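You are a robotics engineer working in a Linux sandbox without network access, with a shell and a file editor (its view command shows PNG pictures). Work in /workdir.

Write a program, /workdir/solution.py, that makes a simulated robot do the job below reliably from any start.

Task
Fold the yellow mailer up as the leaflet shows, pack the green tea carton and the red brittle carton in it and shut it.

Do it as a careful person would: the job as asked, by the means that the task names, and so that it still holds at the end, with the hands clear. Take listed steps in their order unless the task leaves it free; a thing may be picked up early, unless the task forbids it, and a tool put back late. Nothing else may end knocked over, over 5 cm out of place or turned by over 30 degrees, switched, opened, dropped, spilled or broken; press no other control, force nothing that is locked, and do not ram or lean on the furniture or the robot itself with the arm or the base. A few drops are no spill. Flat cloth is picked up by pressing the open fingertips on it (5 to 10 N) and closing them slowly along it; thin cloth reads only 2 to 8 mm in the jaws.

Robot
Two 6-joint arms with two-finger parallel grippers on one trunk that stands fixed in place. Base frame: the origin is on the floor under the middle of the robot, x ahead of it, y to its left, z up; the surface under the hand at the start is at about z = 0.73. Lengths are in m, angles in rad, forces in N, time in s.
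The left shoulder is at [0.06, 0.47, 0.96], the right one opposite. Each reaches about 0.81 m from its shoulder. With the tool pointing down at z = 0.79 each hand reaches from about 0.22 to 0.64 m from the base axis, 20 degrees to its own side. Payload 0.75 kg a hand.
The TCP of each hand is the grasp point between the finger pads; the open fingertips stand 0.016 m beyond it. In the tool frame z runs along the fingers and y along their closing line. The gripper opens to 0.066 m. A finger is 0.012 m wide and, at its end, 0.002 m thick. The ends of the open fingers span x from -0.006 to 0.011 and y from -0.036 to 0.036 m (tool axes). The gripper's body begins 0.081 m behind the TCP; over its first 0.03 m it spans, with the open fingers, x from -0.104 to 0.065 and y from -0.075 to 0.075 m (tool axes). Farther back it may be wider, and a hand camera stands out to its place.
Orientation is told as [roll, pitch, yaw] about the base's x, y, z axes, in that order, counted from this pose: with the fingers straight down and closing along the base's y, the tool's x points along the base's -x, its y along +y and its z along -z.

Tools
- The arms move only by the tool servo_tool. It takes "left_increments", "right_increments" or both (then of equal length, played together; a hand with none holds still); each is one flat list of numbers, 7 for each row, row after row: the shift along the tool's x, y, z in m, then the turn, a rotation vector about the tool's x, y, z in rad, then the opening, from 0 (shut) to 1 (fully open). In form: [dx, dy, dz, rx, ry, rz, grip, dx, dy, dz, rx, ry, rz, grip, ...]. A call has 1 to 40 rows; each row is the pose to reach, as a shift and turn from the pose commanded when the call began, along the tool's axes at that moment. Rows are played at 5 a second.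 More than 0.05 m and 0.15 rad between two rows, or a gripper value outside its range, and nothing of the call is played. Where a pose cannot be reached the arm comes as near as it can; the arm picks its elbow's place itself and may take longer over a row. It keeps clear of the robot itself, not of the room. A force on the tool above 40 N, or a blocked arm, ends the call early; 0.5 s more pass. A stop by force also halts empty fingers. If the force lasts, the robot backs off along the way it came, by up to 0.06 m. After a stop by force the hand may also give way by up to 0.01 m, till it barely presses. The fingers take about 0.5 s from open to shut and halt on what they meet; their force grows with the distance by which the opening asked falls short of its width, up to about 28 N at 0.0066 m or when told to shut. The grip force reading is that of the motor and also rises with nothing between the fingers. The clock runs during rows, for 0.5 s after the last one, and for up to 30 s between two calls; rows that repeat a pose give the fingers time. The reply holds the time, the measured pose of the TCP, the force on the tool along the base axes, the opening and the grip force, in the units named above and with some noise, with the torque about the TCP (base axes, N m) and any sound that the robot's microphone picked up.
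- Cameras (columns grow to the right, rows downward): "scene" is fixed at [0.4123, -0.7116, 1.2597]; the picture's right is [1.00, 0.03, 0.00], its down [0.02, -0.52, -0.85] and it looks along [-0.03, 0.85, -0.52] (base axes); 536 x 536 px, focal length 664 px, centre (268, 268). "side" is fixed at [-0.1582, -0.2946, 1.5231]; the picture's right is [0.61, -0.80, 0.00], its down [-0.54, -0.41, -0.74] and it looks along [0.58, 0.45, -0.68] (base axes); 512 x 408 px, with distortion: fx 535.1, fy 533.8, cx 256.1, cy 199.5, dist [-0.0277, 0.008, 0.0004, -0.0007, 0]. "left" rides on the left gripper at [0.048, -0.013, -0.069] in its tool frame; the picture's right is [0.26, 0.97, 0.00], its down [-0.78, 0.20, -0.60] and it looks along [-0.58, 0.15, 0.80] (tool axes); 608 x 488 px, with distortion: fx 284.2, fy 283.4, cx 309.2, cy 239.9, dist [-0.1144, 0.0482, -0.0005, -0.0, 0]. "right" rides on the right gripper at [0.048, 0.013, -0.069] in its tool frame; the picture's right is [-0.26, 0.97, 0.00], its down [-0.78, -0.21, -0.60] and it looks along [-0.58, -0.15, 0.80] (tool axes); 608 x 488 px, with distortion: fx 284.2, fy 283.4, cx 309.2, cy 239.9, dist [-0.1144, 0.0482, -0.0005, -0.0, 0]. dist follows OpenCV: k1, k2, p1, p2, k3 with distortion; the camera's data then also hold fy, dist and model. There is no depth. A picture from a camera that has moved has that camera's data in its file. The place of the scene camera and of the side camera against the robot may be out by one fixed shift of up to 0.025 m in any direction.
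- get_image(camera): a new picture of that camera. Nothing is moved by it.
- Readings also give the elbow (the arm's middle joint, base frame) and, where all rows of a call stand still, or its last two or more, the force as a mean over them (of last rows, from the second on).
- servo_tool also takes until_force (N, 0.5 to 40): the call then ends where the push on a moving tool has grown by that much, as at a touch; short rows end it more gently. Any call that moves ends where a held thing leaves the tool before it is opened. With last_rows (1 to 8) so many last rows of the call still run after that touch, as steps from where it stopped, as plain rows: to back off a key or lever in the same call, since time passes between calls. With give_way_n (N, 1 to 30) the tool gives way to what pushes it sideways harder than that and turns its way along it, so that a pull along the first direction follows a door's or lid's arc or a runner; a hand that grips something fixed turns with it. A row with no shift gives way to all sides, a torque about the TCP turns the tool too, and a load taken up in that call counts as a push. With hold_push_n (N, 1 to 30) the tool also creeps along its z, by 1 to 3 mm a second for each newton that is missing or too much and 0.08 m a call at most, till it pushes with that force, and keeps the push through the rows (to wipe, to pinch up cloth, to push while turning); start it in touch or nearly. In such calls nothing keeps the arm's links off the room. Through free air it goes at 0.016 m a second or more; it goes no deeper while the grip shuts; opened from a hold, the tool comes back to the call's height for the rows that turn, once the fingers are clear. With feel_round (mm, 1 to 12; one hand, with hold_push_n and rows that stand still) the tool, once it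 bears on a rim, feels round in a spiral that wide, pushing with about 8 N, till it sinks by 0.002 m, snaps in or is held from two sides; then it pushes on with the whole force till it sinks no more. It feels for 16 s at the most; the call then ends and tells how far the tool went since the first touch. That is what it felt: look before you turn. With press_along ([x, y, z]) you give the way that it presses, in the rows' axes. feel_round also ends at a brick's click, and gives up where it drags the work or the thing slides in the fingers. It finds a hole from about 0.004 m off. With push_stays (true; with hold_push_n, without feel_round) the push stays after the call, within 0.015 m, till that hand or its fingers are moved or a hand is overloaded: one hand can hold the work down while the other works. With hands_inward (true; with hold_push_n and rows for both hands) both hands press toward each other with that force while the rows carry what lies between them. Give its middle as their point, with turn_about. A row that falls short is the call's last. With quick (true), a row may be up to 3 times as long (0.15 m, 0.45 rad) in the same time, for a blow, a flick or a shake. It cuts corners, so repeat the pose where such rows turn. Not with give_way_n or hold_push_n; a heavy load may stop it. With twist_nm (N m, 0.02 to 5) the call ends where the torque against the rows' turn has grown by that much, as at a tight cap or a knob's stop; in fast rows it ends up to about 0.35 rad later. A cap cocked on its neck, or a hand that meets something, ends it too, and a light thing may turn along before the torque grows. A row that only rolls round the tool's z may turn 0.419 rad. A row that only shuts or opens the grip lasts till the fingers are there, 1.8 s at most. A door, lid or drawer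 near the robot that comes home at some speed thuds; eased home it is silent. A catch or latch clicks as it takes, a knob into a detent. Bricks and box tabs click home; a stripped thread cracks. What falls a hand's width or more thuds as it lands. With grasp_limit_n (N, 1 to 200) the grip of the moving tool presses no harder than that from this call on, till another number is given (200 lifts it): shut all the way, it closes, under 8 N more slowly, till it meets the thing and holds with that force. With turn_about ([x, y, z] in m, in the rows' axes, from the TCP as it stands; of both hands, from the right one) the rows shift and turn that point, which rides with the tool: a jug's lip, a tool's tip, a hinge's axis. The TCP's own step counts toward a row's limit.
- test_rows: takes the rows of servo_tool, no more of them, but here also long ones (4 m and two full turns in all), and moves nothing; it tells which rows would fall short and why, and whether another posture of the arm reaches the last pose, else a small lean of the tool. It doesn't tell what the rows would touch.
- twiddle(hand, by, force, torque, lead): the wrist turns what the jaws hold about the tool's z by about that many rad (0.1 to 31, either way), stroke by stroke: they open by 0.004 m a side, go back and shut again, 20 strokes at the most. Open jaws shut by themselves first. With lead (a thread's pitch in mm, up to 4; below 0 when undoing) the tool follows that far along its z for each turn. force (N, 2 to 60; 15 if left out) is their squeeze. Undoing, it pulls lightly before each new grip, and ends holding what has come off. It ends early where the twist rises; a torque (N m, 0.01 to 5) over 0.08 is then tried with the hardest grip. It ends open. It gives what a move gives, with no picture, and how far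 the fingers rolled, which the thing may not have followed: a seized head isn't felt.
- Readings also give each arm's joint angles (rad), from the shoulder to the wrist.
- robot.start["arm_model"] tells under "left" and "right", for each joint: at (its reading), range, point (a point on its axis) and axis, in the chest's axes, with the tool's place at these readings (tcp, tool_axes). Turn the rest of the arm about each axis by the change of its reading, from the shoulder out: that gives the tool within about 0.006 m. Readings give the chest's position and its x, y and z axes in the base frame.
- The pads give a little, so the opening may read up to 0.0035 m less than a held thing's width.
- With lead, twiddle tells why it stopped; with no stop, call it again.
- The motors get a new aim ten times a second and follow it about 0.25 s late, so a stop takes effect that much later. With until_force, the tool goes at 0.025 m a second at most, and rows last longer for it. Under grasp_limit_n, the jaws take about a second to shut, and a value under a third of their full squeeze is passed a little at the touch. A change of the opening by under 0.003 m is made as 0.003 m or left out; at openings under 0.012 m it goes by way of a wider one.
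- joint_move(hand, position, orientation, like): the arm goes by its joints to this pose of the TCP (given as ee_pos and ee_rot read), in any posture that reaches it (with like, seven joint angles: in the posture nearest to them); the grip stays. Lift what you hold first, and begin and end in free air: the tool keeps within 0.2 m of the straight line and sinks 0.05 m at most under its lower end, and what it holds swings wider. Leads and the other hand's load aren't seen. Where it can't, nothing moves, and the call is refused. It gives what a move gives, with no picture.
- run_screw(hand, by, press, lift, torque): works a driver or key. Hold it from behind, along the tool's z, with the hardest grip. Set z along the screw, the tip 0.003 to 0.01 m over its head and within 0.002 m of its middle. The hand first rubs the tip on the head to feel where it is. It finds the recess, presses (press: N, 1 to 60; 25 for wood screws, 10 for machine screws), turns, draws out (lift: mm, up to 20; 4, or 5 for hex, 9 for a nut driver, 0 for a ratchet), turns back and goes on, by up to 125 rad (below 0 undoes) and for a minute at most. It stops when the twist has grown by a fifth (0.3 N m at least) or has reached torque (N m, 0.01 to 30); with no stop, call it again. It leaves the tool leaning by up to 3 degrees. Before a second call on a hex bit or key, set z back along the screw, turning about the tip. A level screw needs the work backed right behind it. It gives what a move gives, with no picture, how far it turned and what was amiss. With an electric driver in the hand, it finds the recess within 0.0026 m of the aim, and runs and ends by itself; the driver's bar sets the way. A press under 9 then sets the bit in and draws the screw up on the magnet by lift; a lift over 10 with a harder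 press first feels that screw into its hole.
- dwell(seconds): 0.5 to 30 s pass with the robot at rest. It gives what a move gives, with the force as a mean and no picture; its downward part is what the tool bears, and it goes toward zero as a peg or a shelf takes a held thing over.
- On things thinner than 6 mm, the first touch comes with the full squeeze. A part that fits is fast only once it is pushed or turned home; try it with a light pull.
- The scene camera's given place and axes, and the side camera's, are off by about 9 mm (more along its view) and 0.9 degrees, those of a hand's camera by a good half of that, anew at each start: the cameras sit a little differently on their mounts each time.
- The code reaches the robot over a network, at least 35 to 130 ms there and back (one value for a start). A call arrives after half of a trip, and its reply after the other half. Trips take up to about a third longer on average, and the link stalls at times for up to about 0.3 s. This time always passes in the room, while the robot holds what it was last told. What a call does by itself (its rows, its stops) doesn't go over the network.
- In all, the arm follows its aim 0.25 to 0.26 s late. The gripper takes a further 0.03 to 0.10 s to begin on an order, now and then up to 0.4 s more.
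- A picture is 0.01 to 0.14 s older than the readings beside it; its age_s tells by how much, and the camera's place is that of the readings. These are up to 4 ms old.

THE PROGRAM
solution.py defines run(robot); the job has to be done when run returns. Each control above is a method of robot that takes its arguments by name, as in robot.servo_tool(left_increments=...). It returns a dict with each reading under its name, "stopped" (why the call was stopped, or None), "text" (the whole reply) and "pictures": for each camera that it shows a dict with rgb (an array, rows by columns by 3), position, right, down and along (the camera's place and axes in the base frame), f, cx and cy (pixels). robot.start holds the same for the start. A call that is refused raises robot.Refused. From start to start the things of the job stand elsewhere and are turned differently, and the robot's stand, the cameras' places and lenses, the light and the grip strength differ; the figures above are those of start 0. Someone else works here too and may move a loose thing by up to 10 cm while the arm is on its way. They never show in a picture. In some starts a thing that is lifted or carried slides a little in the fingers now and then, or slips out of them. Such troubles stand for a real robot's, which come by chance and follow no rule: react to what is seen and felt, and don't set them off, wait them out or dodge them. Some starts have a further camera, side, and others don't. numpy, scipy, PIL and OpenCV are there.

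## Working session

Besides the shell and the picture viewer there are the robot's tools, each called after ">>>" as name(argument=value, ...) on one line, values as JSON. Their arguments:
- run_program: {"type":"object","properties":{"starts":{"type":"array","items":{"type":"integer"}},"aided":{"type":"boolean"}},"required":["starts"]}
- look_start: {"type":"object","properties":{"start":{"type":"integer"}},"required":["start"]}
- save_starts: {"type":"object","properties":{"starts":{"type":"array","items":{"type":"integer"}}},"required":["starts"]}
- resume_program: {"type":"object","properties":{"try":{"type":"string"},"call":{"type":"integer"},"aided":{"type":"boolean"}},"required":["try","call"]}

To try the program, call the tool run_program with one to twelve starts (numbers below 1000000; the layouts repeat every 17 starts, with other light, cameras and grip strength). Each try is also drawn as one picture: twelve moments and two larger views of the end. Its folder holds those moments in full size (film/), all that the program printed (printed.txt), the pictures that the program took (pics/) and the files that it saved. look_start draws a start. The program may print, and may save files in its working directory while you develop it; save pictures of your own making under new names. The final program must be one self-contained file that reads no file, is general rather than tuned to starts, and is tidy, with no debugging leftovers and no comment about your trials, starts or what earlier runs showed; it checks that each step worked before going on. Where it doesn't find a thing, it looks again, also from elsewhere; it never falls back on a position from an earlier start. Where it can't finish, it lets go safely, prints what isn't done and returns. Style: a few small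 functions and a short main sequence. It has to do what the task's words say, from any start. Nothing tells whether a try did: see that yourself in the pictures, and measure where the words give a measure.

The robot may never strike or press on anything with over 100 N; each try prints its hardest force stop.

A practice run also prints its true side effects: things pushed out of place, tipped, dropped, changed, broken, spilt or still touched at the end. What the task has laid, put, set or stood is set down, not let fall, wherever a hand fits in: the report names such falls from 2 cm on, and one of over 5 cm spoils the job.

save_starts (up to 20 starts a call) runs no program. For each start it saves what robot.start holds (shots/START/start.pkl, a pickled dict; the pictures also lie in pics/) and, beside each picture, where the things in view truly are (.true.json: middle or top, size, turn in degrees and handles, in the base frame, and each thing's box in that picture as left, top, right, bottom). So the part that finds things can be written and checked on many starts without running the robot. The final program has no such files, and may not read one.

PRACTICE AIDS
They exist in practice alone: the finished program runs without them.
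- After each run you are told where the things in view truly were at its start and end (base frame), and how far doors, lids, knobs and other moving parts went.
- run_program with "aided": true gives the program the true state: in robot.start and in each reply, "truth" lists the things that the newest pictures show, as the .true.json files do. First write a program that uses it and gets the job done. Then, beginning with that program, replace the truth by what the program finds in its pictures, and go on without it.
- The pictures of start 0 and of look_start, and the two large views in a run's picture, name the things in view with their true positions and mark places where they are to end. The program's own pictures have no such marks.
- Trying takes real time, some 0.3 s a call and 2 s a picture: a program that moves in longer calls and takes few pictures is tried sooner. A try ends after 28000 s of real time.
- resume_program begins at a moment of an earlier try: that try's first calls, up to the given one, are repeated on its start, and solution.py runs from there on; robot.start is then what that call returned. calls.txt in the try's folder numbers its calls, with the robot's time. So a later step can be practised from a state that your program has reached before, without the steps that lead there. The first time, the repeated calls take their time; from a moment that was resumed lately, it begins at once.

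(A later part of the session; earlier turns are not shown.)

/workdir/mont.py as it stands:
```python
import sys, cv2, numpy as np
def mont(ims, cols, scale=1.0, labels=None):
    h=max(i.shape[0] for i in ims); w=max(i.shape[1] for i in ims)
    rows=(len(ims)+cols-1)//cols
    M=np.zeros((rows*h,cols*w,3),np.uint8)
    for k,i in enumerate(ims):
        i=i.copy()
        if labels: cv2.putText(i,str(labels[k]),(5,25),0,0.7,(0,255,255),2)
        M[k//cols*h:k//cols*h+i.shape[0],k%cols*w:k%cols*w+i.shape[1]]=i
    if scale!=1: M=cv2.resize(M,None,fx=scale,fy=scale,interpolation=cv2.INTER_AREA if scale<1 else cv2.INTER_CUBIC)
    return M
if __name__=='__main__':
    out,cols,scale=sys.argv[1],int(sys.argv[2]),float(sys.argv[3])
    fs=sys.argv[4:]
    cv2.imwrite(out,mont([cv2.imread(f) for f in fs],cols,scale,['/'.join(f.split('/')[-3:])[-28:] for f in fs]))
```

```bash
cd /workdir && ./lg 053_start37 12 12 | head -50; echo ------; ./lg 053_start41 12 12 | head -40; echo -----; ./lg 053_start34 12 12 | head -40; cat p/dev.py
```

```text
## 12 shut the lid
291 t554 side pinch err 0,-1,0 w2 F -5,2,3 | 370,32 1 | LLW 0.2
292 t562 lid down err 1,1,3 w2 F 0,3,1 | 372,32 3 tilt 2 | lid 78 LWT 96 LIW 83 LLW -16 RWT 93 RLW -20
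293 t566 lid up err -2,-1,0 w2 F -3,0,2 | 369,33 2 | lid 13 LLW -0.2 RLW -8.2
297   SEE 177 0.66 370,32,1 moved 0,1,0 vs 1,-1,-1 RLW -1(-8)
298 t573 pinched err 1,2,2 w2 F -4,-5,0 | 370,33 2 | RIW 86 RLW -1.3
299 t575 handed err -1,1,-3 w46 F 5,-1,-5 | 370,33 2 | 
300 t584 pinched err 1,-1,0 w2 F -3,4,1 | 371,33 2 | 
301 t589 twist err 1,-1,0 w2 F -1,4,0 | 367,32 2 tilt 1 | LLW 67 RLW 68
302 t591 cocked err 7,7,0 w6 F -5,12,2 | 373,36 0 | TF 53 LLW 91 RLW 84
302 t591 cocked err 3,-4,3 w5 F -4,-10,4 | 373,36 0 | 
303 t594 low err 7,7,1 w5 F 1,2,5 | 375,34 2 | lid 39 LLW 88 RLW 88
304 t596 wings free err -1,-2,0 w21 F 2,-7,-6 | 336,29 -2 tilt 5 | 
TEXT 305 ['stopped in row 4 (right hand): the force on the tool passed its limit at 48 N']
Trouble: stopped in row 4 (right hand): the force on the tool passed its limit at 48 N.
305 t598 TROUBLE  | 261,27 -1 tilt 29 | 
     anchored left 1,-2,4,-13,2,2
     anchored right 0,4,7,19,-5,-5
319   SEE 142 0.74 270,26,-1 moved -101,-5,-2 vs 2,-1,-1 lid 28 TF 48 LLW 15(83) RLW 84
320 t624 side pinch err 3,0,-2 w0 F -2,2,4 | 268,27 0 | lid 28 TF 49 LLW 83 RLW 83
Trouble: the wing is not in the fingers.
320 t624 TROUBLE  | 268,27 0 | 
332   SEE 149 0.76 270,26,-1 moved 0,0,0 vs 2,-1,-1 LLW 55(83)
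333 t646 pinched err 0,-2,-1 w0 F -2,4,4 | 253,26 14 tilt 1 | RLW 92
Trouble: the wings are not in the fingers.
333 t646 TROUBLE  | 253,26 14 tilt 1 | 
345   SEE 105 0.72 255,28,13 moved -15,2,13 vs 2,-1,0 LLW 80(83)
346 t671 pinched err 1,2,-2 w3 F 0,1,2 | 253,32 14 tilt 1 | RLW 83
347 t674 twist err 0,0,0 w2 F 3,-9,-6 | 251,29 12 tilt 1 | lid 9.6 LLW 68 RLW 67
348 t677 cocked err 1,4,-2 w6 F -3,10,0 | 255,27 13 tilt 1 | lid 12 LLW 87 RLW 89
348 t677 cocked err 3,-6,0 w5 F -2,-11,4 | 255,27 13 tilt 1 | 
Trouble: a pose is out of reach.
349 t679 TROUBLE  | 260,30 13 tilt 2 | lid 29
     anchored left -4,-3,3,-9,3,-10
     anchored right -2,1,4,12,-1,6
NOT DONE shut the lid
------
## 12 shut the lid
286 t569 side pinch err 1,-1,-1 w2 F -6,4,4 | 378,34 1 | LLW 0.1
287 t577 lid down err 1,1,3 w2 F 2,1,1 | 379,35 2 tilt 1 | BW 91 lid 77 LWT 96 LIW 85 LLW -16 RWT 93 RLW -20
288 t581 lid up err -1,0,2 w2 F -5,2,2 | 374,38 -2 tilt 1 | lid 13 LLW 3.4 RLW -8.1
292   SEE 137 0.63 373,37,-2 moved -3,6,-3 vs -1,-1,0 RLW -0(-8)
293 t589 pinched err 0,2,1 w2 F -5,-6,2 | 374,38 -2 tilt 1 | RIW 86 RLW -1.6
294 t591 handed err -1,0,1 w46 F 5,-1,-6 | 374,38 -3 tilt 1 | LWT 94 LLW 0.5
295 t600 pinched err 1,-2,0 w2 F -3,4,1 | 374,38 -2 | 
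296 t603 twist err 0,0,-1 w2 F -4,6,2 | 372,41 -4 | LLW 68 RLW 65
297 t606 cocked err 6,9,-2 w5 F -2,11,2 | 375,47 -6 | TF 55 LLW 92 RLW 81
297 t606 cocked err 1,-3,1 w6 F -6,-11,2 | 375,47 -6 | 
298 t609 low err 13,8,9 w6 F 4,2,11 | 378,46 -5 | lid 30 LLW 95 RWT 95 RLW 85
299 t611 wings free err 0,2,0 w20 F 1,-4,-6 | 370,41 -6 | LLW 84
304   SEE 99 0.70 370,38,-6 moved -3,2,-4 vs 0,-3,0 lid 28 TF 54 LWT 96 LLW 83 RLW 82
Trouble: the wings are not inside.
304 t613 TROUBLE  | 370,41 -6 | 
316   SEE 210 0.69 369,38,-6 moved -1,0,0 vs -1,-3,0
317 t646 pinched err 6,2,0 w8 F 1,1,2 | 361,49 0 tilt 2 | lid 28
Trouble: the wings are not in the fingers.
317 t646 TROUBLE  | 361,49 0 tilt 2 | 
329   SEE 245 0.76 355,44,1 moved -14,6,7 vs -1,-3,0 TF 49
330 t673 pinched err 5,2,-2 w8 F -1,4,2 | 347,53 7 tilt 2 | lid 26 TF 49 LLW 82
Trouble: the wings are not in the fingers.
330 t673 TROUBLE  | 347,53 7 tilt 2 | 
342   SEE 227 0.75 344,50,8 moved -12,5,7 vs 0,-2,0
343 t698 pinched err 4,1,-1 w4 F 0,5,1 | 338,54 12 tilt 1 | 
344 t701 twist err -4,-1,-2 w2 F 2,-6,-7 | 330,54 12 tilt 1 | lid 10 LLW 62 RLW 70
345 t704 cocked err 3,4,-3 w7 F -4,10,-1 | 341,49 13 tilt 1 | LLW 81 RLW 92
345 t704 cocked err 5,-6,1 w4 F -2,-11,2 | 341,49 13 tilt 1 | 
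346 t707 low err 6,3,2 w10 F -1,9,5 | 342,52 13 | lid 40 LLW 87
TEXT 347 ["left hand out of reach, approached as far as the arm can: row 6 (row 6: the arm would meet the robot's body; short by 0.014 m and 0.017 rad)"]
Trouble: a pose is out of reach.
347 t709 TROUBLE  | 339,54 12 | RLW 88
     anchored left -2,-1,8,-19,-2,-2
     anchored right -3,2,11,19,-7,8
NOT DONE shut the lid
-----
## 12 shut the lid
390 t774 side pinch err 1,-1,-1 w2 F -6,3,4 | 371,34 1 | LLW 0.2
391 t782 lid down err 1,1,2 w2 F 2,2,2 | 374,33 2 tilt 2 | lid 78 LWT 96 LIW 84 LLW -16 RWT 94 RLW -19
392 t786 lid up err -1,0,1 w2 F -6,2,3 | 369,36 0 tilt 1 | lid 12 LLW 1.3 RLW -7.6
396   SEE 187 0.69 370,35,0 moved -2,4,-1 vs 1,-1,0 RLW -1(-8)
397 t793 pinched err 1,1,1 w2 F -2,-2,2 | 370,36 0 tilt 1 | RIW 86 RLW -1.0
398 t795 handed err -1,0,0 w46 F 5,-2,-6 | 371,36 0 | LWT 94
399 t804 pinched err 1,-1,-1 w2 F -5,4,1 | 371,35 0 | 
400 t807 twist err 1,0,0 w2 F -2,7,3 | 368,37 0 | LLW 68 RLW 67
401 t810 cocked err 5,7,-1 w6 F -4,10,4 | 372,39 -1 | TF 55 LLW 90 RLW 84
401 t810 cocked err 3,-5,1 w5 F -5,-14,2 | 372,39 -1 | 
402 t812 low err 6,7,-1 w5 F 1,2,4 | 374,38 0 | lid 41 TF 53 LLW 88 RLW 88
403 t814 wings free err 1,0,0 w20 F 2,-5,-6 | 373,38 0 | 
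408   SEE 81 0.73 373,36,0 moved 3,2,-1 vs 0,-2,0 lid 41 TF 54
410 t830 backed err 1,-1,0 w0 F 9,-5,-6 | 373,38 0 | 
411 t834 bent err 4,1,5 w46 F 4,8,0 | 373,38 0 | lid 43 TF 119
412 t836 in err 1,-1,0 w40 F -1,2,6 | 373,38 0 | lid 62
413 t838 in err 3,-2,0 w41 F 0,1,6 | 373,38 0 | lid 70 TF 116
419   SEE 136 0.70 374,36,1 moved 1,0,1 vs 2,-2,0 TF 93(103)
420 t854 pressed err 1,-1,-3 w0 F 2,1,6 | 371,36 1 | lid 89 TF 90
426   SEE 197 0.71 371,35,1 moved -3,-1,0 vs 1,0,0 TF 82(90) RLW 85(89)
DONE
428 t861 peek  | 370,35 1 | 
# ---- development helpers
import pickle, time, os
np.set_printoptions(precision=3, suppress=True, linewidth=200)
CELL = []
class Spy:
    "counts calls and logs pictures"
    def __init__(s, robot, n=0): s.r = robot; s.start = robot.start; s.Refused = robot.Refused; s.n = n; s.known = {}; s.pics = []; s.note(robot.start); s.t0 = time.time()
    def note(s, r):
        s.fresh = [t['name'] for t in r.get('truth', [])]
        for t in r.get('truth', []): s.known[t['name']] = t
    def __getattr__(s, k):
        def f(**kw):
            r = getattr(s.r, k)(**kw); s.n += 1; s.note(r)
            if k == 'servo_tool' and CELL and 'dump' not in dir(type(s.r)):
                pickle.dump((s.n, r['t'], r['stopped'], {h: dict(goal=a.goal, lead=a.lead, push=a.push, command=a.command, offsets=a.offsets, moved=h + '_increments' in kw, **{q: r[h + '_' + q] for q in ('joint angles', 'ee_pos', 'ee_rot', 'contact_force', 'moment', 'width')}) for h, a in CELL[0].arms.items()}), open('track.pkl', 'ab'))
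            if k == 'get_image': s.pics = (s.pics + [(kw['camera'], r['pictures'][kw['camera']])])[-4:]
            extra = [l for l in r['text'].split('\n') if l and not l.startswith(('t:', 'left_', 'right_', 'chest', 'left joints', 'right joints'))]
            if extra and k != 'get_image': print('TEXT', s.n, extra)
            return r
        return f
def I(v): return ','.join(str(round(x)) for x in v)
def short(n): return ''.join(w[0] for w in n.split()).upper() if ' ' in n else n
def use_truth(cell, place=True):
    K = cell.robot.known; m = K['yellow mailer']
    if place: cell.place = on_table(*m['centre'][:2], m['yaw'] + 90)
    for n in CREASES:
        if 'yellow mailer ' + n in K: cell.angles[n] = K['yellow mailer ' + n]['now']
SAID = {}
def say(cell, label='', side=None):
    K = cell.robot.known; m = K.get('yellow mailer'); s = ''
    if side:
        a = cell.arms[side]; t = [.003, 0, .016]; p = apply(inv(cell.place) @ a.where(), t)*1000
        s = f"err {I(p - apply(inv(cell.place) @ a.forward(a.goal), t)*1000)} w{a.width*1000:.0f} F {I(cell.reply[side+'_contact_force'])}"
    ang = ' '.join(f"{short(n)}{'' if 'yellow mailer '+n in cell.robot.fresh else '?'} {K['yellow mailer '+n]['now']:.{int(abs(K['yellow mailer '+n]['now']) < 10)}f}" for n in CREASES if 'yellow mailer '+n in K and abs(K['yellow mailer '+n]['now'] - SAID.get(n, 0)) > 1.9 and not SAID.update({n: K['yellow mailer '+n]['now']}))
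    print(cell.robot.n, f"t{cell.reply['t']:.0f}", label, s, m and f"| {I(np.array(m['centre'][:2])*1000)} {m['yaw']+90:.0f}{' tilt %.0f' % m['tilt'] if m['tilt'] > .5 else ''} |", ang, flush=True)
def keep(cell, name):
    if 'dump' in dir(type(cell.robot.r)): return
    d = {k: v for k, v in cell.__dict__.items() if k not in ('robot', 'arms')}
    pickle.dump((d, {h: a.__dict__ for h, a in cell.arms.items()}, cell.robot.n, cell.robot.known), open(name + '.state', 'wb')); print('STATE', name, 'at call', cell.robot.n)
def back(robot, path):
    d, arms, n, known = pickle.load(open(path, 'rb')); cell = Cell.__new__(Cell); cell.__dict__.update(d); cell.arms = {}
    for h in arms: cell.arms[h] = Arm.__new__(Arm); cell.arms[h].__dict__.update(arms[h])
    cell.robot = Spy(robot, n); cell.robot.known = {**known, **cell.robot.known}
    return cell


def from_old(robot, path, n):
    d = pickle.load(open(path, 'rb')); st = pickle.load(open(f'/workdir/shots/{n}/start.pkl', 'rb'))
    class R: start = st
    cell = Cell(R); cell.robot = Spy(robot, d['n']); cell.reply = d['last']; cell.robot.note(d['last'])
    for h, a in cell.arms.items():
        a.read(d['last']); a.offsets = d['off'][h]; a.mount = d['mount'][h]; a.command = d['cmd'][h]; a.goal = a.solve(a.command, a.joints)[0] + a.offsets; a.grip = d['grip'][h]
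    cell.place = d['M']; return cell
def peek(cell, *cams, label='peek'):
    for c in cams: cell.robot.get_image(camera=c)
    say(cell, label)
def logged(cell, views, loose, found):
    K = cell.robot.known; m = K.get('yellow mailer'); T = {n: K['yellow mailer '+n]['now'] for n in CREASES if 'yellow mailer '+n in K}
    pics = [(c, {**p, 'rgb': cv2.imencode('.png', p['rgb'])[1]}) for c, p in cell.robot.pics[-len(views):]]
    pickle.dump(dict(pics=pics, frames=[v.frame for v in views], doubts=[v.doubt[[0, 3]] for v in views], place=cell.place, angles=cell.angles, loose=loose, truth=T, m=m, found=tuple(found[:5])), open('/tmp/survey.pkl' if 'dump' in dir(type(cell.robot.r)) else f'survey{cell.robot.n:03d}.pkl', 'wb'))
    ang = ' '.join(f"{short(n)} {a:.0f}" + (f"({T[n]:.0f})" if n in T and abs(T[n]-a) > 2.5 else '') for n, a in found.angles.items() if abs(T.get(n, a) - a) > 3.5 or abs(a - cell.angles[n]) > 3.5)
    p = np.r_[found.place[:2, 3]*1000, heading(found.place)]
    print(cell.robot.n, f'  SEE {found.score:.0f} {found.share:.2f}', I(p), 'moved', I(p - np.r_[cell.place[:2, 3]*1000, heading(cell.place)]), m and f"vs {I(p - np.r_[np.array(m['centre'][:2])*1000, m['yaw']+90])}", ang, flush=True)
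def quiet():
    import sys
    if 'sim' not in sys.modules: sys.stdout = open('log.txt', 'w', buffering=1)
def margin(cell, side, keys):
    "smallest joint margin along the keys, or None"
    arm = cell.arms[side]
    try: rows = arm.route([keys[0]._replace(step=None)] + keys[1:]); n = len(arm.route([keys[0]._replace(step=None)]))
    except Trouble: return None
    J = np.array([r[0] for r in rows[n-1:]]); m = np.minimum(J - arm.limits[0], arm.limits[1] - J).min(0)
    return f'{m.min():.2f}j{m.argmin()}'
def sayc(cell, carton, place):
    t = cell.robot.known.get(carton.name)
    print('    ', carton.name[:3], I(place[:3, 3]*1000), round(heading(place)), t and f"true {I(np.array(t['centre'])*1000)} {t['yaw']:.0f} tilt {t['tilt']:.0f}")
def contacts():
    import mujoco
    m, d = r.m, r.d; f = np.zeros(6); out = {}
    for i, (a, b) in enumerate(d.contact.geom):
        mujoco.mj_contactForce(m, d, i, f); k = m.geom(a).name + '/' + m.geom(b).name
        o = out.setdefault(k, [0, 0]); o[0] += f[0]; o[1] = o[1] + f[0]*apply(inv(cell.place), d.contact.pos[i])*1000
    print('   C', '; '.join(f"{'/'.join(short(n) if n in PANELS else n[:12] for n in k.split('/'))} {v[0]:.1f} @{I(v[1]/v[0])}" for k, v in out.items() if v[0] > .3 and not k.endswith('carton')))
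def ghost(cell, side, k):
    "worst force that joint friction can feign at a pose, and joints"
    arm = cell.arms[side]
    try: q = arm.posture(k.pose)
    except Trouble: return 'X'
    A = np.linalg.inv(arm.chain(q)[1].T)[:3] * STIFFNESS * PLAY
    return f"{max(np.linalg.norm(A @ s) for s in product((1, -1), repeat=6)):.0f}N[{I(q*57.3)}]"
def dry(cell, step, *args):
    "plans a step without moving: smallest joint margin, least elbow bend and wrist bend of each arm"
    import copy
    c = copy.copy(cell); c.arms = copy.deepcopy(cell.arms); c.angles = dict(cell.angles); J = {s: [] for s in SIDES}
    def move(carrying=False, options=None, **keys):
        for side, way in keys.items():
            for k in way:
                rows = c.arms[side].route([k]); c.arms[side].increments(rows)
                J[side] += [r[0] for r in (rows if k.step else rows[-1:])]
    c.move = move; g = globals(); old = g['say'], g['survey']; g['say'] = g['survey'] = lambda *a, **k: None
    try: step(c, *args)
    except Trouble as e: return 'X' + str(e)[4]
    finally: g['say'], g['survey'] = old
    out = []; dry.J = J
    for s, q in J.items():
        if q: q = np.array(q); m = np.minimum(q - c.arms[s].limits[0], c.arms[s].limits[1] - q).min(0); G = max(np.linalg.norm(np.array(list(product((1, -1), repeat=6))) @ (np.linalg.inv(c.arms[s].chain(j)[1].T)[:3] * STIFFNESS * PLAY).T, axis=1).max() for j in q[::3]); out.append(f'{s[0]}{m.min()*57.3:.0f}j{m.argmin()} {G:.0f}N')
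    return ' '.join(out)
def note(*a): print('    ', *a, flush=True)
def noteb(cell, view, carton, area):
    place = find_carton([view], carton, .0216 if carton is RED else .0026)
    note('in box', f'{area / carton.size[0] / carton.size[1]:.2f}', place is not None and (I((inv(cell.place) @ place)[:3, 3] * 1000), round(heading(inv(cell.place) @ place))))
```

```bash
cd /workdir && ls runs/053_start41/pics | tail -50 | head -30; ls runs/053_start41/film; for s in 35 36 38 43 46 48 49; do echo "== $s"; ./lg 053_start$s 12 12 | grep "twist\|cocked\|low \|wings free" ; done; cat rep.py
```

```text
307_side.json
307_side.png
313_left.json
313_left.png
314_right.json
314_right.png
315_scene.json
315_scene.png
316_side.json
316_side.png
320_right.json
320_right.png
321_left.json
321_left.png
322_scene.json
322_scene.png
323_side.json
323_side.png
333_right.json
333_right.png
334_left.json
334_left.png
335_scene.json
335_scene.png
336_side.json
336_side.png
345_left.json
345_left.png
346_right.json
346_right.png
00_0s.png
01_31s.png
02_80s.png
03_126s.png
04_195s.png
05_284s.png
06_401s.png
07_472s.png
08_504s.png
09_541s.png
10_661s.png
11_727s.png
== 35
314 t611 twist err 0,0,0 w2 F -4,8,1 | 372,35 -1 | LLW 68 RLW 66
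315 t613 cocked err 5,9,0 w5 F -4,11,4 | 376,38 -2 | TF 55 LLW 90 RLW 84
315 t613 cocked err 4,-4,2 w5 F -3,-7,3 | 376,38 -2 | 
316 t616 low err 6,7,2 w6 F 2,2,4 | 377,37 -2 | lid 36 LLW 92 RLW 87
317 t618 wings free err -1,0,0 w19 F 1,-5,-7 | 375,35 -1 | LLW 87
== 36
317 t611 twist err 0,1,0 w2 F -4,7,3 | 364,31 -2 | LLW 68 RLW 67
318 t613 cocked err 6,9,0 w5 F -3,12,1 | 367,35 -3 tilt 3 | TF 55 LLW 90 RLW 83
318 t613 cocked err 5,-4,3 w5 F -4,-9,4 | 367,35 -3 tilt 3 | 
319 t616 low err 6,7,0 w6 F 2,2,3 | 371,33 -3 | lid 38 LLW 93 RLW 87
320 t618 wings free err 0,4,0 w20 F 2,-5,-6 | 368,29 -3 | LLW 87
== 38
276 t569 twist err 1,1,0 w2 F -3,7,3 | 367,39 -1 | LLW 69 RLW 65
277 t572 cocked err 5,8,-1 w5 F -1,9,3 | 371,42 -2 | TF 53 LLW 92 RLW 83
277 t572 cocked err 2,-4,0 w6 F -5,-13,1 | 371,42 -2 | 
278 t575 low err 4,6,-2 w5 F 1,2,3 | 373,38 0 | lid 41 LLW 90 RLW 88
279 t576 wings free err 0,2,0 w20 F 2,-5,-7 | 372,38 -1 | LLW 88
== 43
283 t579 twist err 0,0,0 w2 F -1,5,2 | 365,35 -3 | LLW 67 RLW 67
284 t582 cocked err 5,8,1 w5 F -3,11,4 | 369,38 -4 tilt 1 | TF 56 LLW 89 RLW 85
284 t582 cocked err 3,-4,2 w5 F -3,-9,2 | 369,38 -4 tilt 1 | 
285 t585 low err 6,7,0 w5 F 2,2,5 | 372,36 -4 | lid 41 RLW 88
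286 t586 wings free err 0,1,-1 w19 F 3,-5,-6 | 367,36 -2 | TF 53
== 46
310 t597 twist err 0,-2,1 w2 F -2,6,1 | 370,27 -2 | LLW 69 RLW 66
311 t600 cocked err 5,6,1 w5 F -2,11,4 | 374,30 -3 tilt 1 | TF 53 LLW 91 RLW 84
311 t600 cocked err 5,-6,3 w5 F -4,-12,5 | 374,30 -3 tilt 1 | 
312 t602 low err 4,6,-2 w5 F 0,4,4 | 377,28 -3 | lid 42 TF 51 RLW 88
313 t604 wings free err 0,1,-1 w20 F 2,-4,-6 | 374,27 -2 | LLW 88
== 48
268 t579 twist err 2,0,-1 w2 F -3,5,2 | 366,38 -2 | LLW 68 RLW 66
269 t581 cocked err 6,9,-1 w5 F -3,10,4 | 370,37 -2 tilt 1 | TF 56 LLW 85 RLW 84
269 t581 cocked err 6,-8,1 w4 F -4,-11,2 | 370,37 -2 tilt 1 | 
270 t584 low err 4,8,-1 w5 F 2,3,5 | 371,38 -1 | LLW 88 RLW 88
271 t586 wings free err 0,0,0 w20 F 2,-4,-6 | 365,39 1 | TF 51
== 49
324 t632 twist err 2,-1,2 w2 F -4,8,5 | 362,38 1 tilt 2 | lid 15 LLW 68 RLW 66
325 t634 cocked err 9,10,2 w5 F -6,18,7 | 363,37 1 tilt 8 | lid 20 TF 56 LLW 82 RLW 82
325 t634 cocked err 10,-10,2 w4 F -3,-14,4 | 363,37 1 tilt 8 | 
326 t637 low err 5,5,1 w5 F 0,3,6 | 369,36 1 tilt 1 | lid 44 TF 52 LLW 88 RLW 88
327 t639 wings free err 1,2,0 w20 F 2,-5,-5 | 368,36 1 | lid 41
"replica harness: python3 rep.py experiment.py 'code'"
import sim, sys, glob
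for f in sorted(glob.glob('/workdir/p/[a-w]_*.py')) + ['/workdir/p/dev.py', sys.argv[1]]: exec(compile(open(f).read(), f, 'exec'))
def new(n=9, **k):
    global r, cell
    r = sim.Robot(n, **k); cell = Cell(Spy(r)); use_truth(cell); return cell
def save(name): pickle.dump((r.dump(), {h: a.__dict__ for h, a in cell.arms.items()}, {k: v for k, v in cell.__dict__.items() if k not in ('robot', 'arms')}), open(f'/workdir/v/{name}.rep', 'wb'))
def load(name, **k):
    new(place=(.38, .12, 0), **k); x, arms, d = pickle.load(open(f'/workdir/v/{name}.rep', 'rb')); r.load(x); cell.__dict__.update(d); cell.robot.note(r.start)
    for h in arms: cell.arms[h].__dict__.update(arms[h])
    return cell
def put(name, x, y, yaw, z=0):
    r.d.joint(name).qpos[:] = [x, y, .74+z, np.cos(np.radians(yaw/2)), 0, 0, np.sin(np.radians(yaw/2))]; r.d.joint(name).qvel[:] = 0
def parked(): put('red brittle carton', .56, -.13, 0); put('green tea carton', .4, .56, 0)
def setup(place=(.367, .09, 0), latch=(), k={}, packed=False, **ang):
    new(place=place, **k); r.d.joint('base').qpos[:] = r.m.qpos0[:7]; r.d.qvel[:] = 0; r.d.qpos[r.ci] = 0; r.rest[:] = 0; parked(); full = {short(n): n for n in CREASES}
    for h in latch:
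        for n, a in (('outer wall', 90), ('wall top', 90), ('inner wall', 90), ('front ear', 90), ('back ear', 90)): ang.setdefault(short(h + ' ' + n), a)
        r.d.eq_active[r.m.equality(h + ' tab').id] = 1
    for k, a in ang.items():
        i = r.names.index(full[k]); r.d.qpos[r.ci[i]] = np.radians(a); r.rest[:, i] = np.radians(a)
    if packed: put('green tea carton', place[0] - .005, place[1], 90, .003); put('red brittle carton', place[0] - .005, place[1], 90, .021)
    r.step(.5); cell.robot.note(r.reply()); use_truth(cell); r.hits = {}
sheet = dict(n=250)
def hits(every=False):
    H = {}
    for k, v in r.hits.items():
        k = '/'.join(short(n) if n in PANELS else n.replace('left ', 'l.').replace('right ', 'r.').replace('finger-1', 'f').replace('finger1', 'f') for n in k.split('/')); H[k] = max(H.get(k, -99), v)
    if H: print("   HITS", ' '.join(f'{k} {v:.0f}' if v >= 0 else f'{k} ~{-v:.0f}mm' for k, v in H.items()))
    r.hits = {}
try: exec(sys.argv[2])
finally:
    if r.frames: r.sheet(**sheet)
    else: cv2.imwrite('/workdir/v/s.png', np.zeros((8, 8, 3), 'u1'))
    hits()
```

```bash
cd /workdir && ls runs/053_start41/pics | grep png | tail -32 | head -12; ls runs/053_start37/pics | grep png | tail -20|head -12; ls runs/053_start37/film
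```

```text
298_left.png
299_right.png
300_scene.png
301_side.png
304_left.png
305_right.png
306_scene.png
307_side.png
313_left.png
314_right.png
315_scene.png
316_side.png
319_left.png
320_right.png
321_scene.png
322_side.png
326_right.png
327_left.png
328_scene.png
329_side.png
349_left.png
350_right.png
351_scene.png
352_side.png
00_0s.png
01_30s.png
02_75s.png
03_120s.png
04_183s.png
05_272s.png
06_367s.png
07_430s.png
08_461s.png
09_496s.png
10_615s.png
11_696s.png
```

```bash
cd /workdir && cat sim.py | head -220
```

```text
"Own rough replica of the cell, for designing motions."
import sys, pickle, numpy as np, mujoco, cv2
sys.path.insert(0, '/workdir/src')
from kin import *
from geo import start as load_start, truth as load_truth
from mont import mont
LID = 'lid'; TH = 2.6; cardmu = 0.45; LEAF = 0.61
def rect(x0, x1, y0, y1): return [(x0, y0), (x1, y0), (x1, y1), (x0, y1)]
def sym(P): return P + [(x, -y) for x, y in P]
PAN = {'base': (None, None, None, 0, rect(-56.5, 56.5, -93.2, 93.2)),
       'front wall': ('base', (-56.5, 0), (0, 1, 0), 180, rect(-121, -56.5, -90, 90)),
       'back wall': ('base', (56.5, 0), (0, -1, 0), 180, rect(56.5, 121.5, -90, 90)),
       'lid': ('back wall', (121.5, 0), (0, -1, 0), 164, rect(121.5, 231.4, -82, 82)),
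       'tuck flap': ('lid', (231.4, 0), (0, -1, 0), 155, sym([(231.4, 77.5), (269, 77.5), (279.5, 74.7), (287.2, 67), (290, 56.5)]))}
for side, s in (('left', 1), ('right', -1)):
    f = lambda P, m=1: [(m*x, s*y) for x, y in P]; ear = [(60, 90), (60, 138), (63, 142), (104, 142), (117, 117), (119, 90)]
    PAN[side+' front ear'] = ('front wall', (0, s*90), (s, 0, 0), 59, f(ear, -1))
    PAN[side+' back ear'] = ('back wall', (0, s*90), (s, 0, 0), 59, f(ear))
    PAN[side+' outer wall'] = ('base', (0, s*93.2), (s, 0, 0), 113, f(rect(-57.5, 57.5, 93.2, 158.3)))
    PAN[side+' wall top'] = (side+' outer wall', (0, s*158.3), (s, 0, 0), 108, f(rect(-53.8, 53.8, 158.3, 165)))
    PAN[side+' inner wall'] = (side+' wall top', (0, s*165), (s, 0, 0), 108, f([(-53.8, 165), (53.8, 165), (51, 228.4), (-51, 228.4)]))
    PAN[side+' lid wing'] = ('lid', (0, s*82), (s, 0, 0), 99, f([(124.6, 82), (127.5, 95), (134.6, 108), (147.8, 122), (170, 138), (205, 138), (224, 83)]))
KP = np.array([100, 265, 227, 40, 80, 20.]); FR = np.array([.004, .012, .009, .0055, .003, .007]); SG = np.array([0, .04, .031, .112, .062, 0])
S = lambda v: ' '.join(f'{x:.6g}' for x in np.ravel(v))
def quat(R): return np.roll(Rot.from_matrix(R).as_quat(), 1)
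FINGER = [(x, y, 16-h) for x, y, h in [(-1.7, 0, 0), (8.7, 0, 0), (-1.7, 2, 0), (8.7, 2, 0), (-28, 4.6, 60), (28.5, 4.6, 58), (-26, 24, 52), (26, 24, 52), (-28, 25.5, 62), (28.5, 25.5, 62),
          (-20, 6, 82), (20, 6, 82), (-20, 25.5, 82), (20, 25.5, 82), (-20, 6, 97), (20, 6, 97), (-20, 25.5, 97), (20, 25.5, 97)]]
MUGS = [.29,.31,.30,.29,.28,.25,.228,.285,.32,.32,.33,.31,.30,.31,.24,.30,.31]
def build(st, th, kc, mu, M=None, MUG=-.228):
    A = []; W = []; ACT = []; EQ = []; EX = []
    def panel(n):
        par, o, ax, L, P = PAN[n]; V = [(x, y, z) for x, y in P for z in (0, TH)]
        A.append(f'<mesh name="{n}" vertex="{S(np.array(V)/1000)}"/>'); k = kc*L/1000*57.3
        if par: j = f'<joint name="{n}" pos="{S(np.r_[o, TH/2]/1000)}" axis="{S(ax)}" stiffness="{3*k}" damping="{k*0.03}" armature="2e-5" frictionloss="1e-6" solreffriction="0.004 1" solimpfriction="0.999 0.9999 0.001" range="{-.1 if n == LID else -1.5} {1.92 if "inner" in n else 3.02}"/>'; pq = ''
        else: j = '<freejoint name="base"/>'; pq = f'pos="{S(M[:3, 3])}" quat="{S(quat(M[:3, :3]))}"'
        return f'<body name="{n}" {pq}>{j}<geom name="{n}" type="mesh" mesh="{n}" density="173" friction="{cardmu}" rgba="0.9 0.72 0.2 1"/>' + ''.join(panel(c) for c in PAN if PAN[c][0] == n) + '</body>'
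    W.append(panel('base'))
    for side, s in (('left', 1), ('right', -1)):
        EX += [(side+' outer wall', side+' inner wall')]
        EQ.append(f'<connect name="{side} tab" site1="{side} tab" site2="{side} slot" active="false" solref="0.01 1"/>')
        W[0] = W[0].replace(f'<geom name="{side} inner wall"', f'<site name="{side} tab" pos="0 {s*.2284} .0013"/><geom name="{side} tabs" type="box" pos="0 {s*.2295} .0013" size=".04 .0015 .0013" mass="0" contype="8" conaffinity="0" friction=".45" rgba="0.9 0.72 0.2 1"/><geom name="{side} inner wall"').replace('<geom name="base"', f'<site name="{side} slot" pos="0 {s*.0865} .003"/><geom name="base"')
    W[0] = W[0].replace('<geom name="base"', '<geom name="slots" type="box" pos="0 0 -.0024" size=".05 .0843 .005" mass="0" contype="0" conaffinity="8" friction=".45" rgba="0.9 0.72 0.2 1"/><geom name="base"')
    for n, size, m, col in (('green tea carton', (.0525, .022, .0095), .045, '0.1 0.5 0.3'), ('red brittle carton', (.055, .021, .0085), .075, '0.7 0.1 0.1')):
        t = th[n]; W.append(f'<body name="{n}" pos="{S([*t["centre"][:2], .73+size[2]])}" quat="{S(quat(exp([0, 0, np.radians(t["yaw"])])))}"><freejoint name="{n}"/><geom name="{n}" type="box" size="{S(size)}" mass="{m}" friction="0.38" rgba="{col} 1"/></body>')
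    for f in (1, -1):
        A.append(f'<mesh name="finger{f}" vertex="{S((np.array(FINGER)+[0, .5, 0])*[1, f, 1]/1000)}"/>')
        A.append(f'<mesh name="pad{f}" vertex="{S(np.array([(x, y*f, 16-h) for x, h in ((-1.2, 1), (8.2, 1), (-16, 40), (19, 40)) for y in (0, 1.8)])/1000)}"/>')
    for h in ('left', 'right'):
        k = Kin(st, h); x = ''; ct = 2 if h == 'left' else 4; col = '0.35 0.35 0.5 1' if h == 'left' else '0.5 0.35 0.35 1'
        G = lambda n, t: f'<geom name="{h} {n}" {t} rgba="{col}" friction="{mu}" priority="1" mass="0.02" contype="{ct}" conaffinity="{7-ct}"/>'
        cap = lambda n, a, b, r: G(n, f'type="capsule" fromto="{S(a)} {S(b)}" size="{r}"')
        box = lambda n, x0, x1, y0, y1, h0, h1: G(n, f'type="box" pos="{S(np.array([x0+x1, y0+y1, 32-h0-h1])/2000)}" size="{S(np.array([x1-x0, y1-y0, h1-h0])/2000)}"')
        for i in range(6):
            x += f'<body name="{h}{i}" gravcomp="1"><inertial pos="{S(k.pt[min(i+1, 5)])}" mass="{[.8, .6, .3, .3, .15, .3][i]}" diaginertia=".001 .001 .001"/><joint name="{h}{i}" pos="{S(k.pt[i])}" axis="{S(k.ax[i])}" ref="{k.at[i]}" frictionloss="{FR[i]*KP[i]}" damping="{KP[i]*0.09}" armature="{KP[i]*0.002}" solreffriction="0.004 1" solimpfriction="0.99 0.999 0.001"/>'
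            ACT.append(f'<position name="{h}{i}" joint="{h}{i}" kp="{KP[i]}"/>')
            if i == 1: x += cap('upper', k.pt[1], k.pt[2], .03)
            if i == 3: x += cap('fore', k.pt[2], k.pt[4], .03)
        sy = -13 if h == 'left' else 13
        x += f'<body name="{h} tool" pos="{S(k.T0[:3, 3])}" quat="{S(quat(k.T0[:3, :3]))}" gravcomp="1">' + box('rail', -28, 28, -75, 75, 97, 115) + box('motor', -35, 15, -20, 20, 115, 200) + box('block', -112, -35, -22, 22, 113, 155) + box('cam', 28, 65, sy-12, sy+12, 85, 110)
        for f in (1, -1): x += f'<body name="{h} f{f}" gravcomp="1"><joint name="{h} f{f}" type="slide" axis="0 {f} 0" range="0 0.033" damping="30" armature="0.3"/>' + G(f'finger{f}', f'type="mesh" mesh="finger{f}"') + G(f'p finger{f}', f'type="mesh" mesh="pad{f}"').replace(f'friction="{mu}"', 'friction="1.2"') + '</body>'
        EQ.append(f'<joint joint1="{h} f1" joint2="{h} f-1" solref="0.004 1" solimp="0.99 0.999 0.001"/>'); EX.append((f'{h} f1', f'{h} f-1'))
        ACT.append(f'<position name="{h} grip" joint="{h} f1" kp="17000" forcerange="-24 24"/>')
        W.append(x + '</body>'*7)
    return f'''<mujoco><compiler angle="radian"/><option timestep="0.002" integrator="implicitfast" cone="elliptic" impratio="20" noslip_iterations="3"><flag multiccd="enable"/></option>
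<default><geom solref="0.004 1" solimp="0.98 0.995 0.001"/></default><asset>{"".join(A)}</asset>
<worldbody><geom name="table" type="plane" pos="0 0 0.73" size="2 2 .1" friction="0.38" rgba="0.45 0.3 0.22 1"/><geom name="shelf" type="box" pos="0.02 0 0.815" size="0.14 0.6 0.018" rgba=".3 .3 .3 1"/><body pos="{LEAF} 0.135 0.73" euler="0 0 0.1"><body euler="0 0.44 0"><geom name="leaflet" type="box" pos="0.003 0 0.16" size="0.003 0.19 0.16" rgba=".5 .5 .5 1"/></body></body><body><geom name="tray" type="box" pos="0.4 {MUG-.07} 0.738" size="0.22 0.11 0.008" rgba=".5 .5 .5 1"/><geom name="mugs" type="box" pos="0.38 {MUG-.065} 0.77" size="0.12 0.065 0.04" rgba=".5 .5 .5 1"/></body>{"".join(W)}</worldbody>
<contact>{"".join(f'<exclude body1="{a}" body2="{b}"/>' for a, b in EX)}</contact><equality>{"".join(EQ)}</equality><actuator>{"".join(ACT)}</actuator></mujoco>'''
class Refused(Exception): pass
class Robot:
    Refused = Refused
    def __init__(s, n=9, kc=0.03, mu=.25, yld=23.5, place=None, keep=0.56):
        s.keep = keep
        st = load_start(n); th = load_truth(n); t = th['yellow mailer']; s.yld = np.radians(yld)
        mug = -.228 if place else -MUGS[n % 17]
        global LEAF; LEAF = .61 if place else max(.61, t['centre'][0] + .31)
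        place = place or (*t['centre'][:2], t['yaw']+90)
        s.m = m = mujoco.MjModel.from_xml_string(build(st, th, kc, mu, pose([*place[:2], .73], exp([0, 0, np.radians(place[2])])), mug)); s.d = d = mujoco.MjData(m)
        s.kin = {h: Kin(st, h) for h in ('left', 'right')}; s.names = [n for n in PAN if n != 'base']
        s.ci = np.array([m.joint(n).qposadr[0] for n in s.names]); s.qi = {h: np.array([m.joint(f'{h}{i}').qposadr[0] for i in range(6)]) for h in s.kin}
        s.ai = {h: m.actuator(h+'0').id for h in s.kin}; s.cmd = {}; s.aim = {}; s.f = {}; s.g = {}; s.gf = {}
        for h, k in s.kin.items():
            s.aim[h] = k.at.copy(); s.f[h] = k.at.copy(); s.cmd[h] = k.T0; s.g[h] = 1.; s.gf[h] = 1.
            d.joint(h+' f1').qpos = d.joint(h+' f-1').qpos = .033
        s.rest = np.zeros((2, len(s.ci))); s.frames = []; s.every = None; s.hits = {}; s.views = [(-150, 35), (-90, 5), (180, 10)]; s.calls = 0
        N = [m.geom(i).name for i in range(m.ngeom)]; arm = lambda n: n.split()[-1] in ('upper', 'fore', 'rail', 'motor', 'block', 'cam', 'finger1', 'finger-1')
        s.pairs = [(a, b) for a in range(m.ngeom) for b in range(m.ngeom) if arm(N[a]) and (not arm(N[b]) and N[b] != 'slots' and ('finger' not in N[a] or N[b] in ('shelf', 'leaflet', 'tray', 'mugs')) and 'upper' not in N[a] or arm(N[b]) and N[a][0] == 'l' and N[b][0] == 'r')]
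        mujoco.mj_forward(m, d); s.step(0.3); s.start = dict(st, **s.reply())
    def step(s, dt):
        m, d = s.m, s.d
        for _ in range(round(dt/0.01)):
            for h in s.kin:
                s.f[h] += (s.aim[h]-s.f[h])*0.08; d.ctrl[s.ai[h]:s.ai[h]+6] = s.f[h]-s.bias(h)
                s.gf[h] += np.clip(s.g[h]-s.gf[h], -.02, .02); d.ctrl[s.ai[h]+6] = s.gf[h]*.033 - (.003 if s.gf[h] < 1e-6 else 0)
            q = d.qpos[s.ci]; a = np.abs(q); fast = np.sign(q)*np.clip(s.keep*(a-.21), 0, 9); slow = np.sign(q)*np.clip(s.keep*1.17*(a-.21), 0, 9)
            R = s.rest[0]; R = np.where(q > 0, np.maximum(R, fast), np.minimum(R, np.where(fast < 0, fast, R))); R = R + np.where(q > 0, np.maximum(slow-R, 0), 0)*0.01/3.5; R = np.minimum(R, q+s.yld*1.2)
            s.rest = np.array([R, np.clip(s.rest[1], q-.0105, q+.0105)]); band = np.clip(.14*(R-.8), 0, .11); m.qpos_spring[s.ci] = (s.rest[0]-band+2*s.rest[1])/3; J = [m.joint(n).id for n in s.names] if not hasattr(s, 'J') else s.J; s.J = J; m.dof_frictionloss[m.jnt_dofadr[J]] = np.abs(band)*m.jnt_stiffness[J]/3+1e-7
            mujoco.mj_step(m, d, 5)
            for h in s.kin:
                e = m.equality(h+' tab').id
                if not d.eq_active[e] and np.linalg.norm(d.site(h+' tab').xpos-d.site(h+' slot').xpos) < .0015: d.eq_active[e] = 1; s.heard = 'heard: click, click'
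        f = np.zeros(6)
        for i, (a, b) in enumerate(d.contact.geom):
            na, nb = m.geom(a).name, m.geom(b).name; arm = [n.split()[-1] in ('upper', 'fore', 'rail', 'motor', 'block', 'cam', 'finger1', 'finger-1') for n in (na, nb)]
            if any(arm): mujoco.mj_contactForce(m, d, i, f); key = f'{na}/{nb}'; s.hits[key] = max(s.hits.get(key, 0), f[0], 0)
        for a, b in s.pairs:
            if np.linalg.norm(d.geom_xpos[a]-d.geom_xpos[b]) < m.geom_rbound[a]+m.geom_rbound[b]+.012 or b == 0:
                x = mujoco.mj_geomDistance(m, d, a, b, .012, None)
                if 0 < x < .012: key = f'{m.geom(a).name}/{m.geom(b).name}'; s.hits[key] = max(s.hits.get(key, -99), -x*1000)
        if s.every and d.time >= s.next: s.snap(); s.next = d.time + s.every - 1e-6
    def film(s, every): s.every = every; s.next = s.d.time
    def snap(s): s.frames.append((s.d.time, s.d.qpos.copy()))
    def T(s, n): b = s.d.body(n); return pose(b.xpos, b.xmat.reshape(3, 3))
    def angles(s): return dict(zip(s.names, np.degrees(s.d.qpos[s.ci])))
    def reply(s):
        d = s.d; r = dict(t=d.time, stopped=None, text=s.__dict__.pop('heard', ''))
        for h, k in s.kin.items():
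            q = d.qpos[s.qi[h]]; T = k.fk(q); r[h+'_ee_pos'] = T[:3, 3]; r[h+'_ee_rot'] = to_rpy(T[:3, :3]); r[h+'_joint angles'] = np.insert(q, 2, 0)
            r[h+'_width'] = float(2*d.joint(h+' f1').qpos[0]); r[h+'_finger_force'] = abs(d.actuator(h+' grip').force[0])/2
            r[h+'_contact_force'] = (-np.linalg.pinv(k.jac(q).T) @ (KP*(s.f[h]-s.bias(h)-q)))[:3].round(1)
        def ent(n, name, c):
            T = s.T(n); return dict(name=name, centre=(T @ np.r_[c, 1])[:3], yaw=np.degrees(np.arctan2(T[1, 0], T[0, 0])), tilt=np.degrees(np.arccos(min(1, T[2, 2]))))
        r['truth'] = [ent('base', 'yellow mailer', [0, 0, .0013])] + [ent(n, n, [0, 0, 0]) for n in ('green tea carton', 'red brittle carton')]
        r['truth'][0]['yaw'] -= 90
        r['truth'] += [dict(name='yellow mailer '+n, now=a) for n, a in s.angles().items()]
        return r
    def servo_tool(s, left_increments=None, right_increments=None, grasp_limit_n=None, **kw):
        R = {h: np.reshape(r, (-1, 7)) for h, r in (('left', left_increments), ('right', right_increments)) if r is not None}; s.calls += 1
        for h, r in R.items():
            if len(r) > 40: raise Refused('rows')
            P = [np.eye(4)] + [pose(x[:3], exp(x[3:6])) for x in r]
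            for a, b in zip(P, P[1:]):
                e = diff(a, b); roll = np.linalg.norm((inv(a) @ b)[:2, 2]) < 1e-4 and np.linalg.norm(e[:3]) < 1e-4
                if np.linalg.norm(e[:3]) > .05 or np.linalg.norm(e[3:]) > (.419 if roll else .15): raise Refused(f'step {e}')
            if grasp_limit_n: s.m.actuator(h+' grip').forcerange = np.array([-2, 2])*min(12, grasp_limit_n)
        C = dict(s.cmd)
        for i in range(len(next(iter(R.values())))):
            Q = {}
            for h, r in R.items():
                s.cmd[h] = C[h] @ pose(r[i, :3], exp(r[i, 3:6])); Q[h], e = s.kin[h].ik(s.cmd[h], s.aim[h]); s.g[h] = r[i, 6]
                if e > 1e-3: print('   SHORT', h, i, e)
            for w in (.5, 1):
                for h in R: s.aim[h] = s.aim[h] + (Q[h]-s.aim[h])*w
                s.step(.1)
        for _ in range(6): s.step(.1)
        return s.reply()
    def bias(s, h):
        p = s.d.body(h+' tool'); p = p.xpos - .09*p.xmat.reshape(3, 3)[:, 2]; J = [s.m.joint(f'{h}{i}').id for i in range(6)]
        return SG*np.cross(s.d.xaxis[J], p - s.d.xanchor[J])[:, 2]
    def joint_move(s, hand, position, orientation, like):
        s.cmd[hand] = pose(position, Rot.from_euler('xyz', orientation).as_matrix() @ np.diag([-1., 1, -1])); s.aim[hand] = s.kin[hand].ik(s.cmd[hand], s.aim[hand])[0]; s.step(.8); return s.reply()
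    def dwell(s, seconds): s.step(seconds); return s.reply()
    def get_image(s, camera):
        p = dict(s.start['pictures'][camera]); C = pose(p['position'], Rot.from_matrix(np.array([p['right'], p['down'], p['along']]).T).as_matrix())
        if camera in s.kin: C = s.T(camera+' tool') @ inv(s.kin[camera].T0) @ C
        H, W = p['rgb'].shape[:2]; k = 2 if camera in s.kin else 1
        if camera not in _R:
            uv = (np.mgrid[:H//k, :W//k][::-1].reshape(2, -1).T+.5)*k-.5
            xy = cv2.undistortPoints(uv[:, None], np.array([[p['f'], 0, p['cx']], [0, p.get('fy', p['f']), p['cy']], [0, 0, 1.]]), np.array(p.get('dist', [0.]*5), float))[:, 0]
            _R[camera] = np.c_[xy, np.ones(len(xy))]
        rays = _R[camera] @ C[:3, :3].T; o = C[:3, 3]; m, d = s.m, s.d
        Z = np.where(rays[:, 2] < -1e-3, (.73-o[2])/np.minimum(rays[:, 2], -1e-3), 99); im = np.where((Z < 99)[:, None], [[95., 62, 44]], [[120., 120, 120]]); rn = rays/np.linalg.norm(rays, axis=1)[:, None]
        for g in range(1, m.ngeom):
            if m.geom(g).name in (camera+' cam', 'slots') or m.geom(g).name.split()[-1] in ('fore', 'upper') and camera in s.kin and m.geom(g).name.startswith(camera): continue
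            V = hull(m, g)[0] @ d.geom_xmat[g].reshape(3, 3).T + d.geom_xpos[g]; c = V.mean(0)-o; rad = np.linalg.norm(V-V.mean(0), axis=1).max(); dist = np.linalg.norm(c)
            ix = np.arange(len(rays)) if dist <= rad else np.flatnonzero(rn @ c > np.sqrt(dist**2-rad**2))
            if not len(ix): continue
            E = np.unique(ConvexHull(V).equations.round(6), axis=0); den = rays[ix] @ E[:, :3].T; t = -(E[:, :3] @ o + E[:, 3])/(den+1e-15)
            tin = np.where(den < 0, t, -9); face = tin.argmax(1); tin = tin.max(1); hit = (tin < np.where(den > 0, t, 99).min(1)) & (tin > 0) & (tin < Z[ix])
            col = m.geom_rgba[g, :3]*200 if m.geom_rgba[g, 0] > .6 or m.geom_rgba[g, 0] < .2 else np.full(3, 45.)
            Z[ix[hit]] = tin[hit]; im[ix[hit]] = col*(0.62+0.33*(E[face[hit], :3] @ [-.35, -.45, .8]))[:, None]
        p.update(rgb=cv2.resize(np.uint8(im).reshape(H//k, W//k, 3), (W, H)), position=C[:3, 3], right=C[:3, 0], down=C[:3, 1], along=C[:3, 2]); s.last = p['rgb']
        return dict(s.reply(), pictures={camera: p})
    def dump(s):
        return pickle.dumps((s.d.qpos.copy(), s.d.qvel.copy(), s.d.time, s.d.eq_active.copy(), s.rest, s.m.actuator_forcerange.copy(), s.cmd, s.aim, s.f, s.g, s.gf))
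    def load(s, x):
        s.d.qpos[:], s.d.qvel[:], s.d.time, s.d.eq_active[:], s.rest, s.m.actuator_forcerange[:], s.cmd, s.aim, s.f, s.g, s.gf = pickle.loads(x); mujoco.mj_forward(s.m, s.d); s.start = dict(s.start, **s.reply())
    def render(s, qpos, az, el, n=300, span=0.26, centre=(0, 0, 0.09)):
        m = s.m; d = mujoco.MjData(m); d.qpos[:] = qpos; mujoco.mj_kinematics(m, d); az, el = np.radians([az, el])
        u = np.array([np.cos(az)*np.cos(el), np.sin(az)*np.cos(el), np.sin(el)]); r = np.array([-np.sin(az), np.cos(az), 0]); up = np.cross(u, r)
        c = d.body('base').xpos*[1, 1, 0] + [0, 0, .73] + centre; Z = np.full((n, n), -9.); im = np.full((n, n, 3), (60, 75, 105), 'u1'); ID = np.zeros((n, n), int); k = 0
        Y, X = np.mgrid[:n, :n]
        for g in range(2, m.ngeom):
            if m.geom(g).name in ('leaflet', 'tray', 'mugs', 'slots'): continue
            V, F = hull(m, g); P = (V @ d.geom_xmat[g].reshape(3, 3).T + d.geom_xpos[g] - c) @ np.c_[r, -up, u]*(n/2/span) + [n/2, n/2, 0]
            for f in F:
                p = P[f]; nn = np.cross(p[1]-p[0], p[2]-p[0]); nn /= np.linalg.norm(nn)+1e-12
                if nn[2] > -1e-3: continue
                x0, y0 = np.clip(p[:, :2].min(0), 0, n).astype(int); x1, y1 = np.clip(p[:, :2].max(0)+2, 0, n).astype(int)
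                if x1 <= x0 or y1 <= y0: continue
                mk = np.zeros((y1-y0, x1-x0), 'u1'); cv2.fillConvexPoly(mk, ((p[:, :2]-[x0, y0])*16).astype('i4'), 1, shift=4); sl = np.s_[y0:y1, x0:x1]
                z = np.clip(p[0, 2] - (nn[0]*(X[sl]-p[0, 0]) + nn[1]*(Y[sl]-p[0, 1]))/nn[2], p[:, 2].min(), p[:, 2].max())/1000; w = (mk > 0) & (z > Z[sl])
                Z[sl][w] = z[w]; ID[sl][w] = g; im[sl][w] = 255*m.geom_rgba[g, 2::-1]*(0.55+0.45*abs(nn @ [.35, .55, .76]))
        im[(ID != np.roll(ID, 1, 0)) | (ID != np.roll(ID, 1, 1))] //= 2
        return im
    def sheet(s, out='v/s.png', views=None, cols=6, n=300, k=12, **kw):
        fr = s.frames if len(s.frames) <= k else [s.frames[i] for i in np.linspace(0, len(s.frames)-1, k).astype(int)]; views = views or s.views; ims = []; lab = []
        for a in range(0, len(fr), cols):
            for v in views:
                row = fr[a:a+cols]; ims += [s.render(q, *v, n=n, **kw) for t, q in row] + [np.zeros((n, n, 3), 'u1')]*(cols-len(row)); lab += [f'{t:.1f}' for t, q in row] + ['']*(cols-len(row))
        cv2.imwrite('/workdir/'+out, mont(ims, cols, 1, lab))
_H = {}; _R = {}
from scipy.spatial import ConvexHull
def hull(m, g):
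    from scipy.spatial import ConvexHull
    if g not in _H:
        t, z = m.geom_type[g], m.geom_size[g]
        if t == 7: i = m.geom_dataid[g]; V = m.mesh_vert[m.mesh_vertadr[i]:][:m.mesh_vertnum[i]].astype(float)
        elif t == 6: V = np.array([(a, b, c) for a in (-1, 1) for b in (-1, 1) for c in (-1, 1)])*z
        else: V = np.array([(z[0]*np.cos(a), z[0]*np.sin(a), c*(z[1]+z[0]*.7)) for a in np.arange(8)*np.pi/4 for c in (-1, 1)])
        H = ConvexHull(V); F = [f if np.cross(V[f[1]]-V[f[0]], V[f[2]]-V[f[0]]) @ e[:3] > 0 else f[::-1] for f, e in zip(H.simplices, H.equations)]; _H[g] = V, F
    return _H[g]
if __name__ == '__main__':
    import time; t = time.time(); r = Robot(); print(time.time()-t); r.step(3); print(time.time()-t, r.d.ncon); r.snap(); r.sheet(cols=1, n=400, span=.4); print(time.time()-t, r.reply()['truth'][:4])
```

```bash
cd /workdir && python3 mont.py v/a.png 2 1 runs/053_start41/pics/298_left.png runs/053_start41/pics/299_right.png runs/053_start41/pics/300_scene.png runs/053_start41/pics/301_side.png; ls runs/053_start41/pics | grep -n "29[0-9]\|30[0-9]" | head; grep -n "" runs/053_start41/calls.txt | sed -n 296,308p | cut -c1-150
```

```text
269:295_right.json
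270:295_right.png
271:298_left.json
272:298_left.png
273:299_right.json
274:299_right.png
275:300_scene.json
276:300_scene.png
277:301_side.json
278:301_side.png
296:296 603.3 s servo_tool
297:297 606.3 s servo_tool
298:298 609.2 s servo_tool
299:299 611.2 s servo_tool
300:300 612.8 s servo_tool
301:301 613.0 s get_image
302:302 613.2 s get_image
303:303 613.3 s get_image
304:304 613.5 s get_image
305:305 618.3 s servo_tool
306:306 619.5 s servo_tool
307:307 620.7 s servo_tool
308:308 622.8 s servo_tool
```

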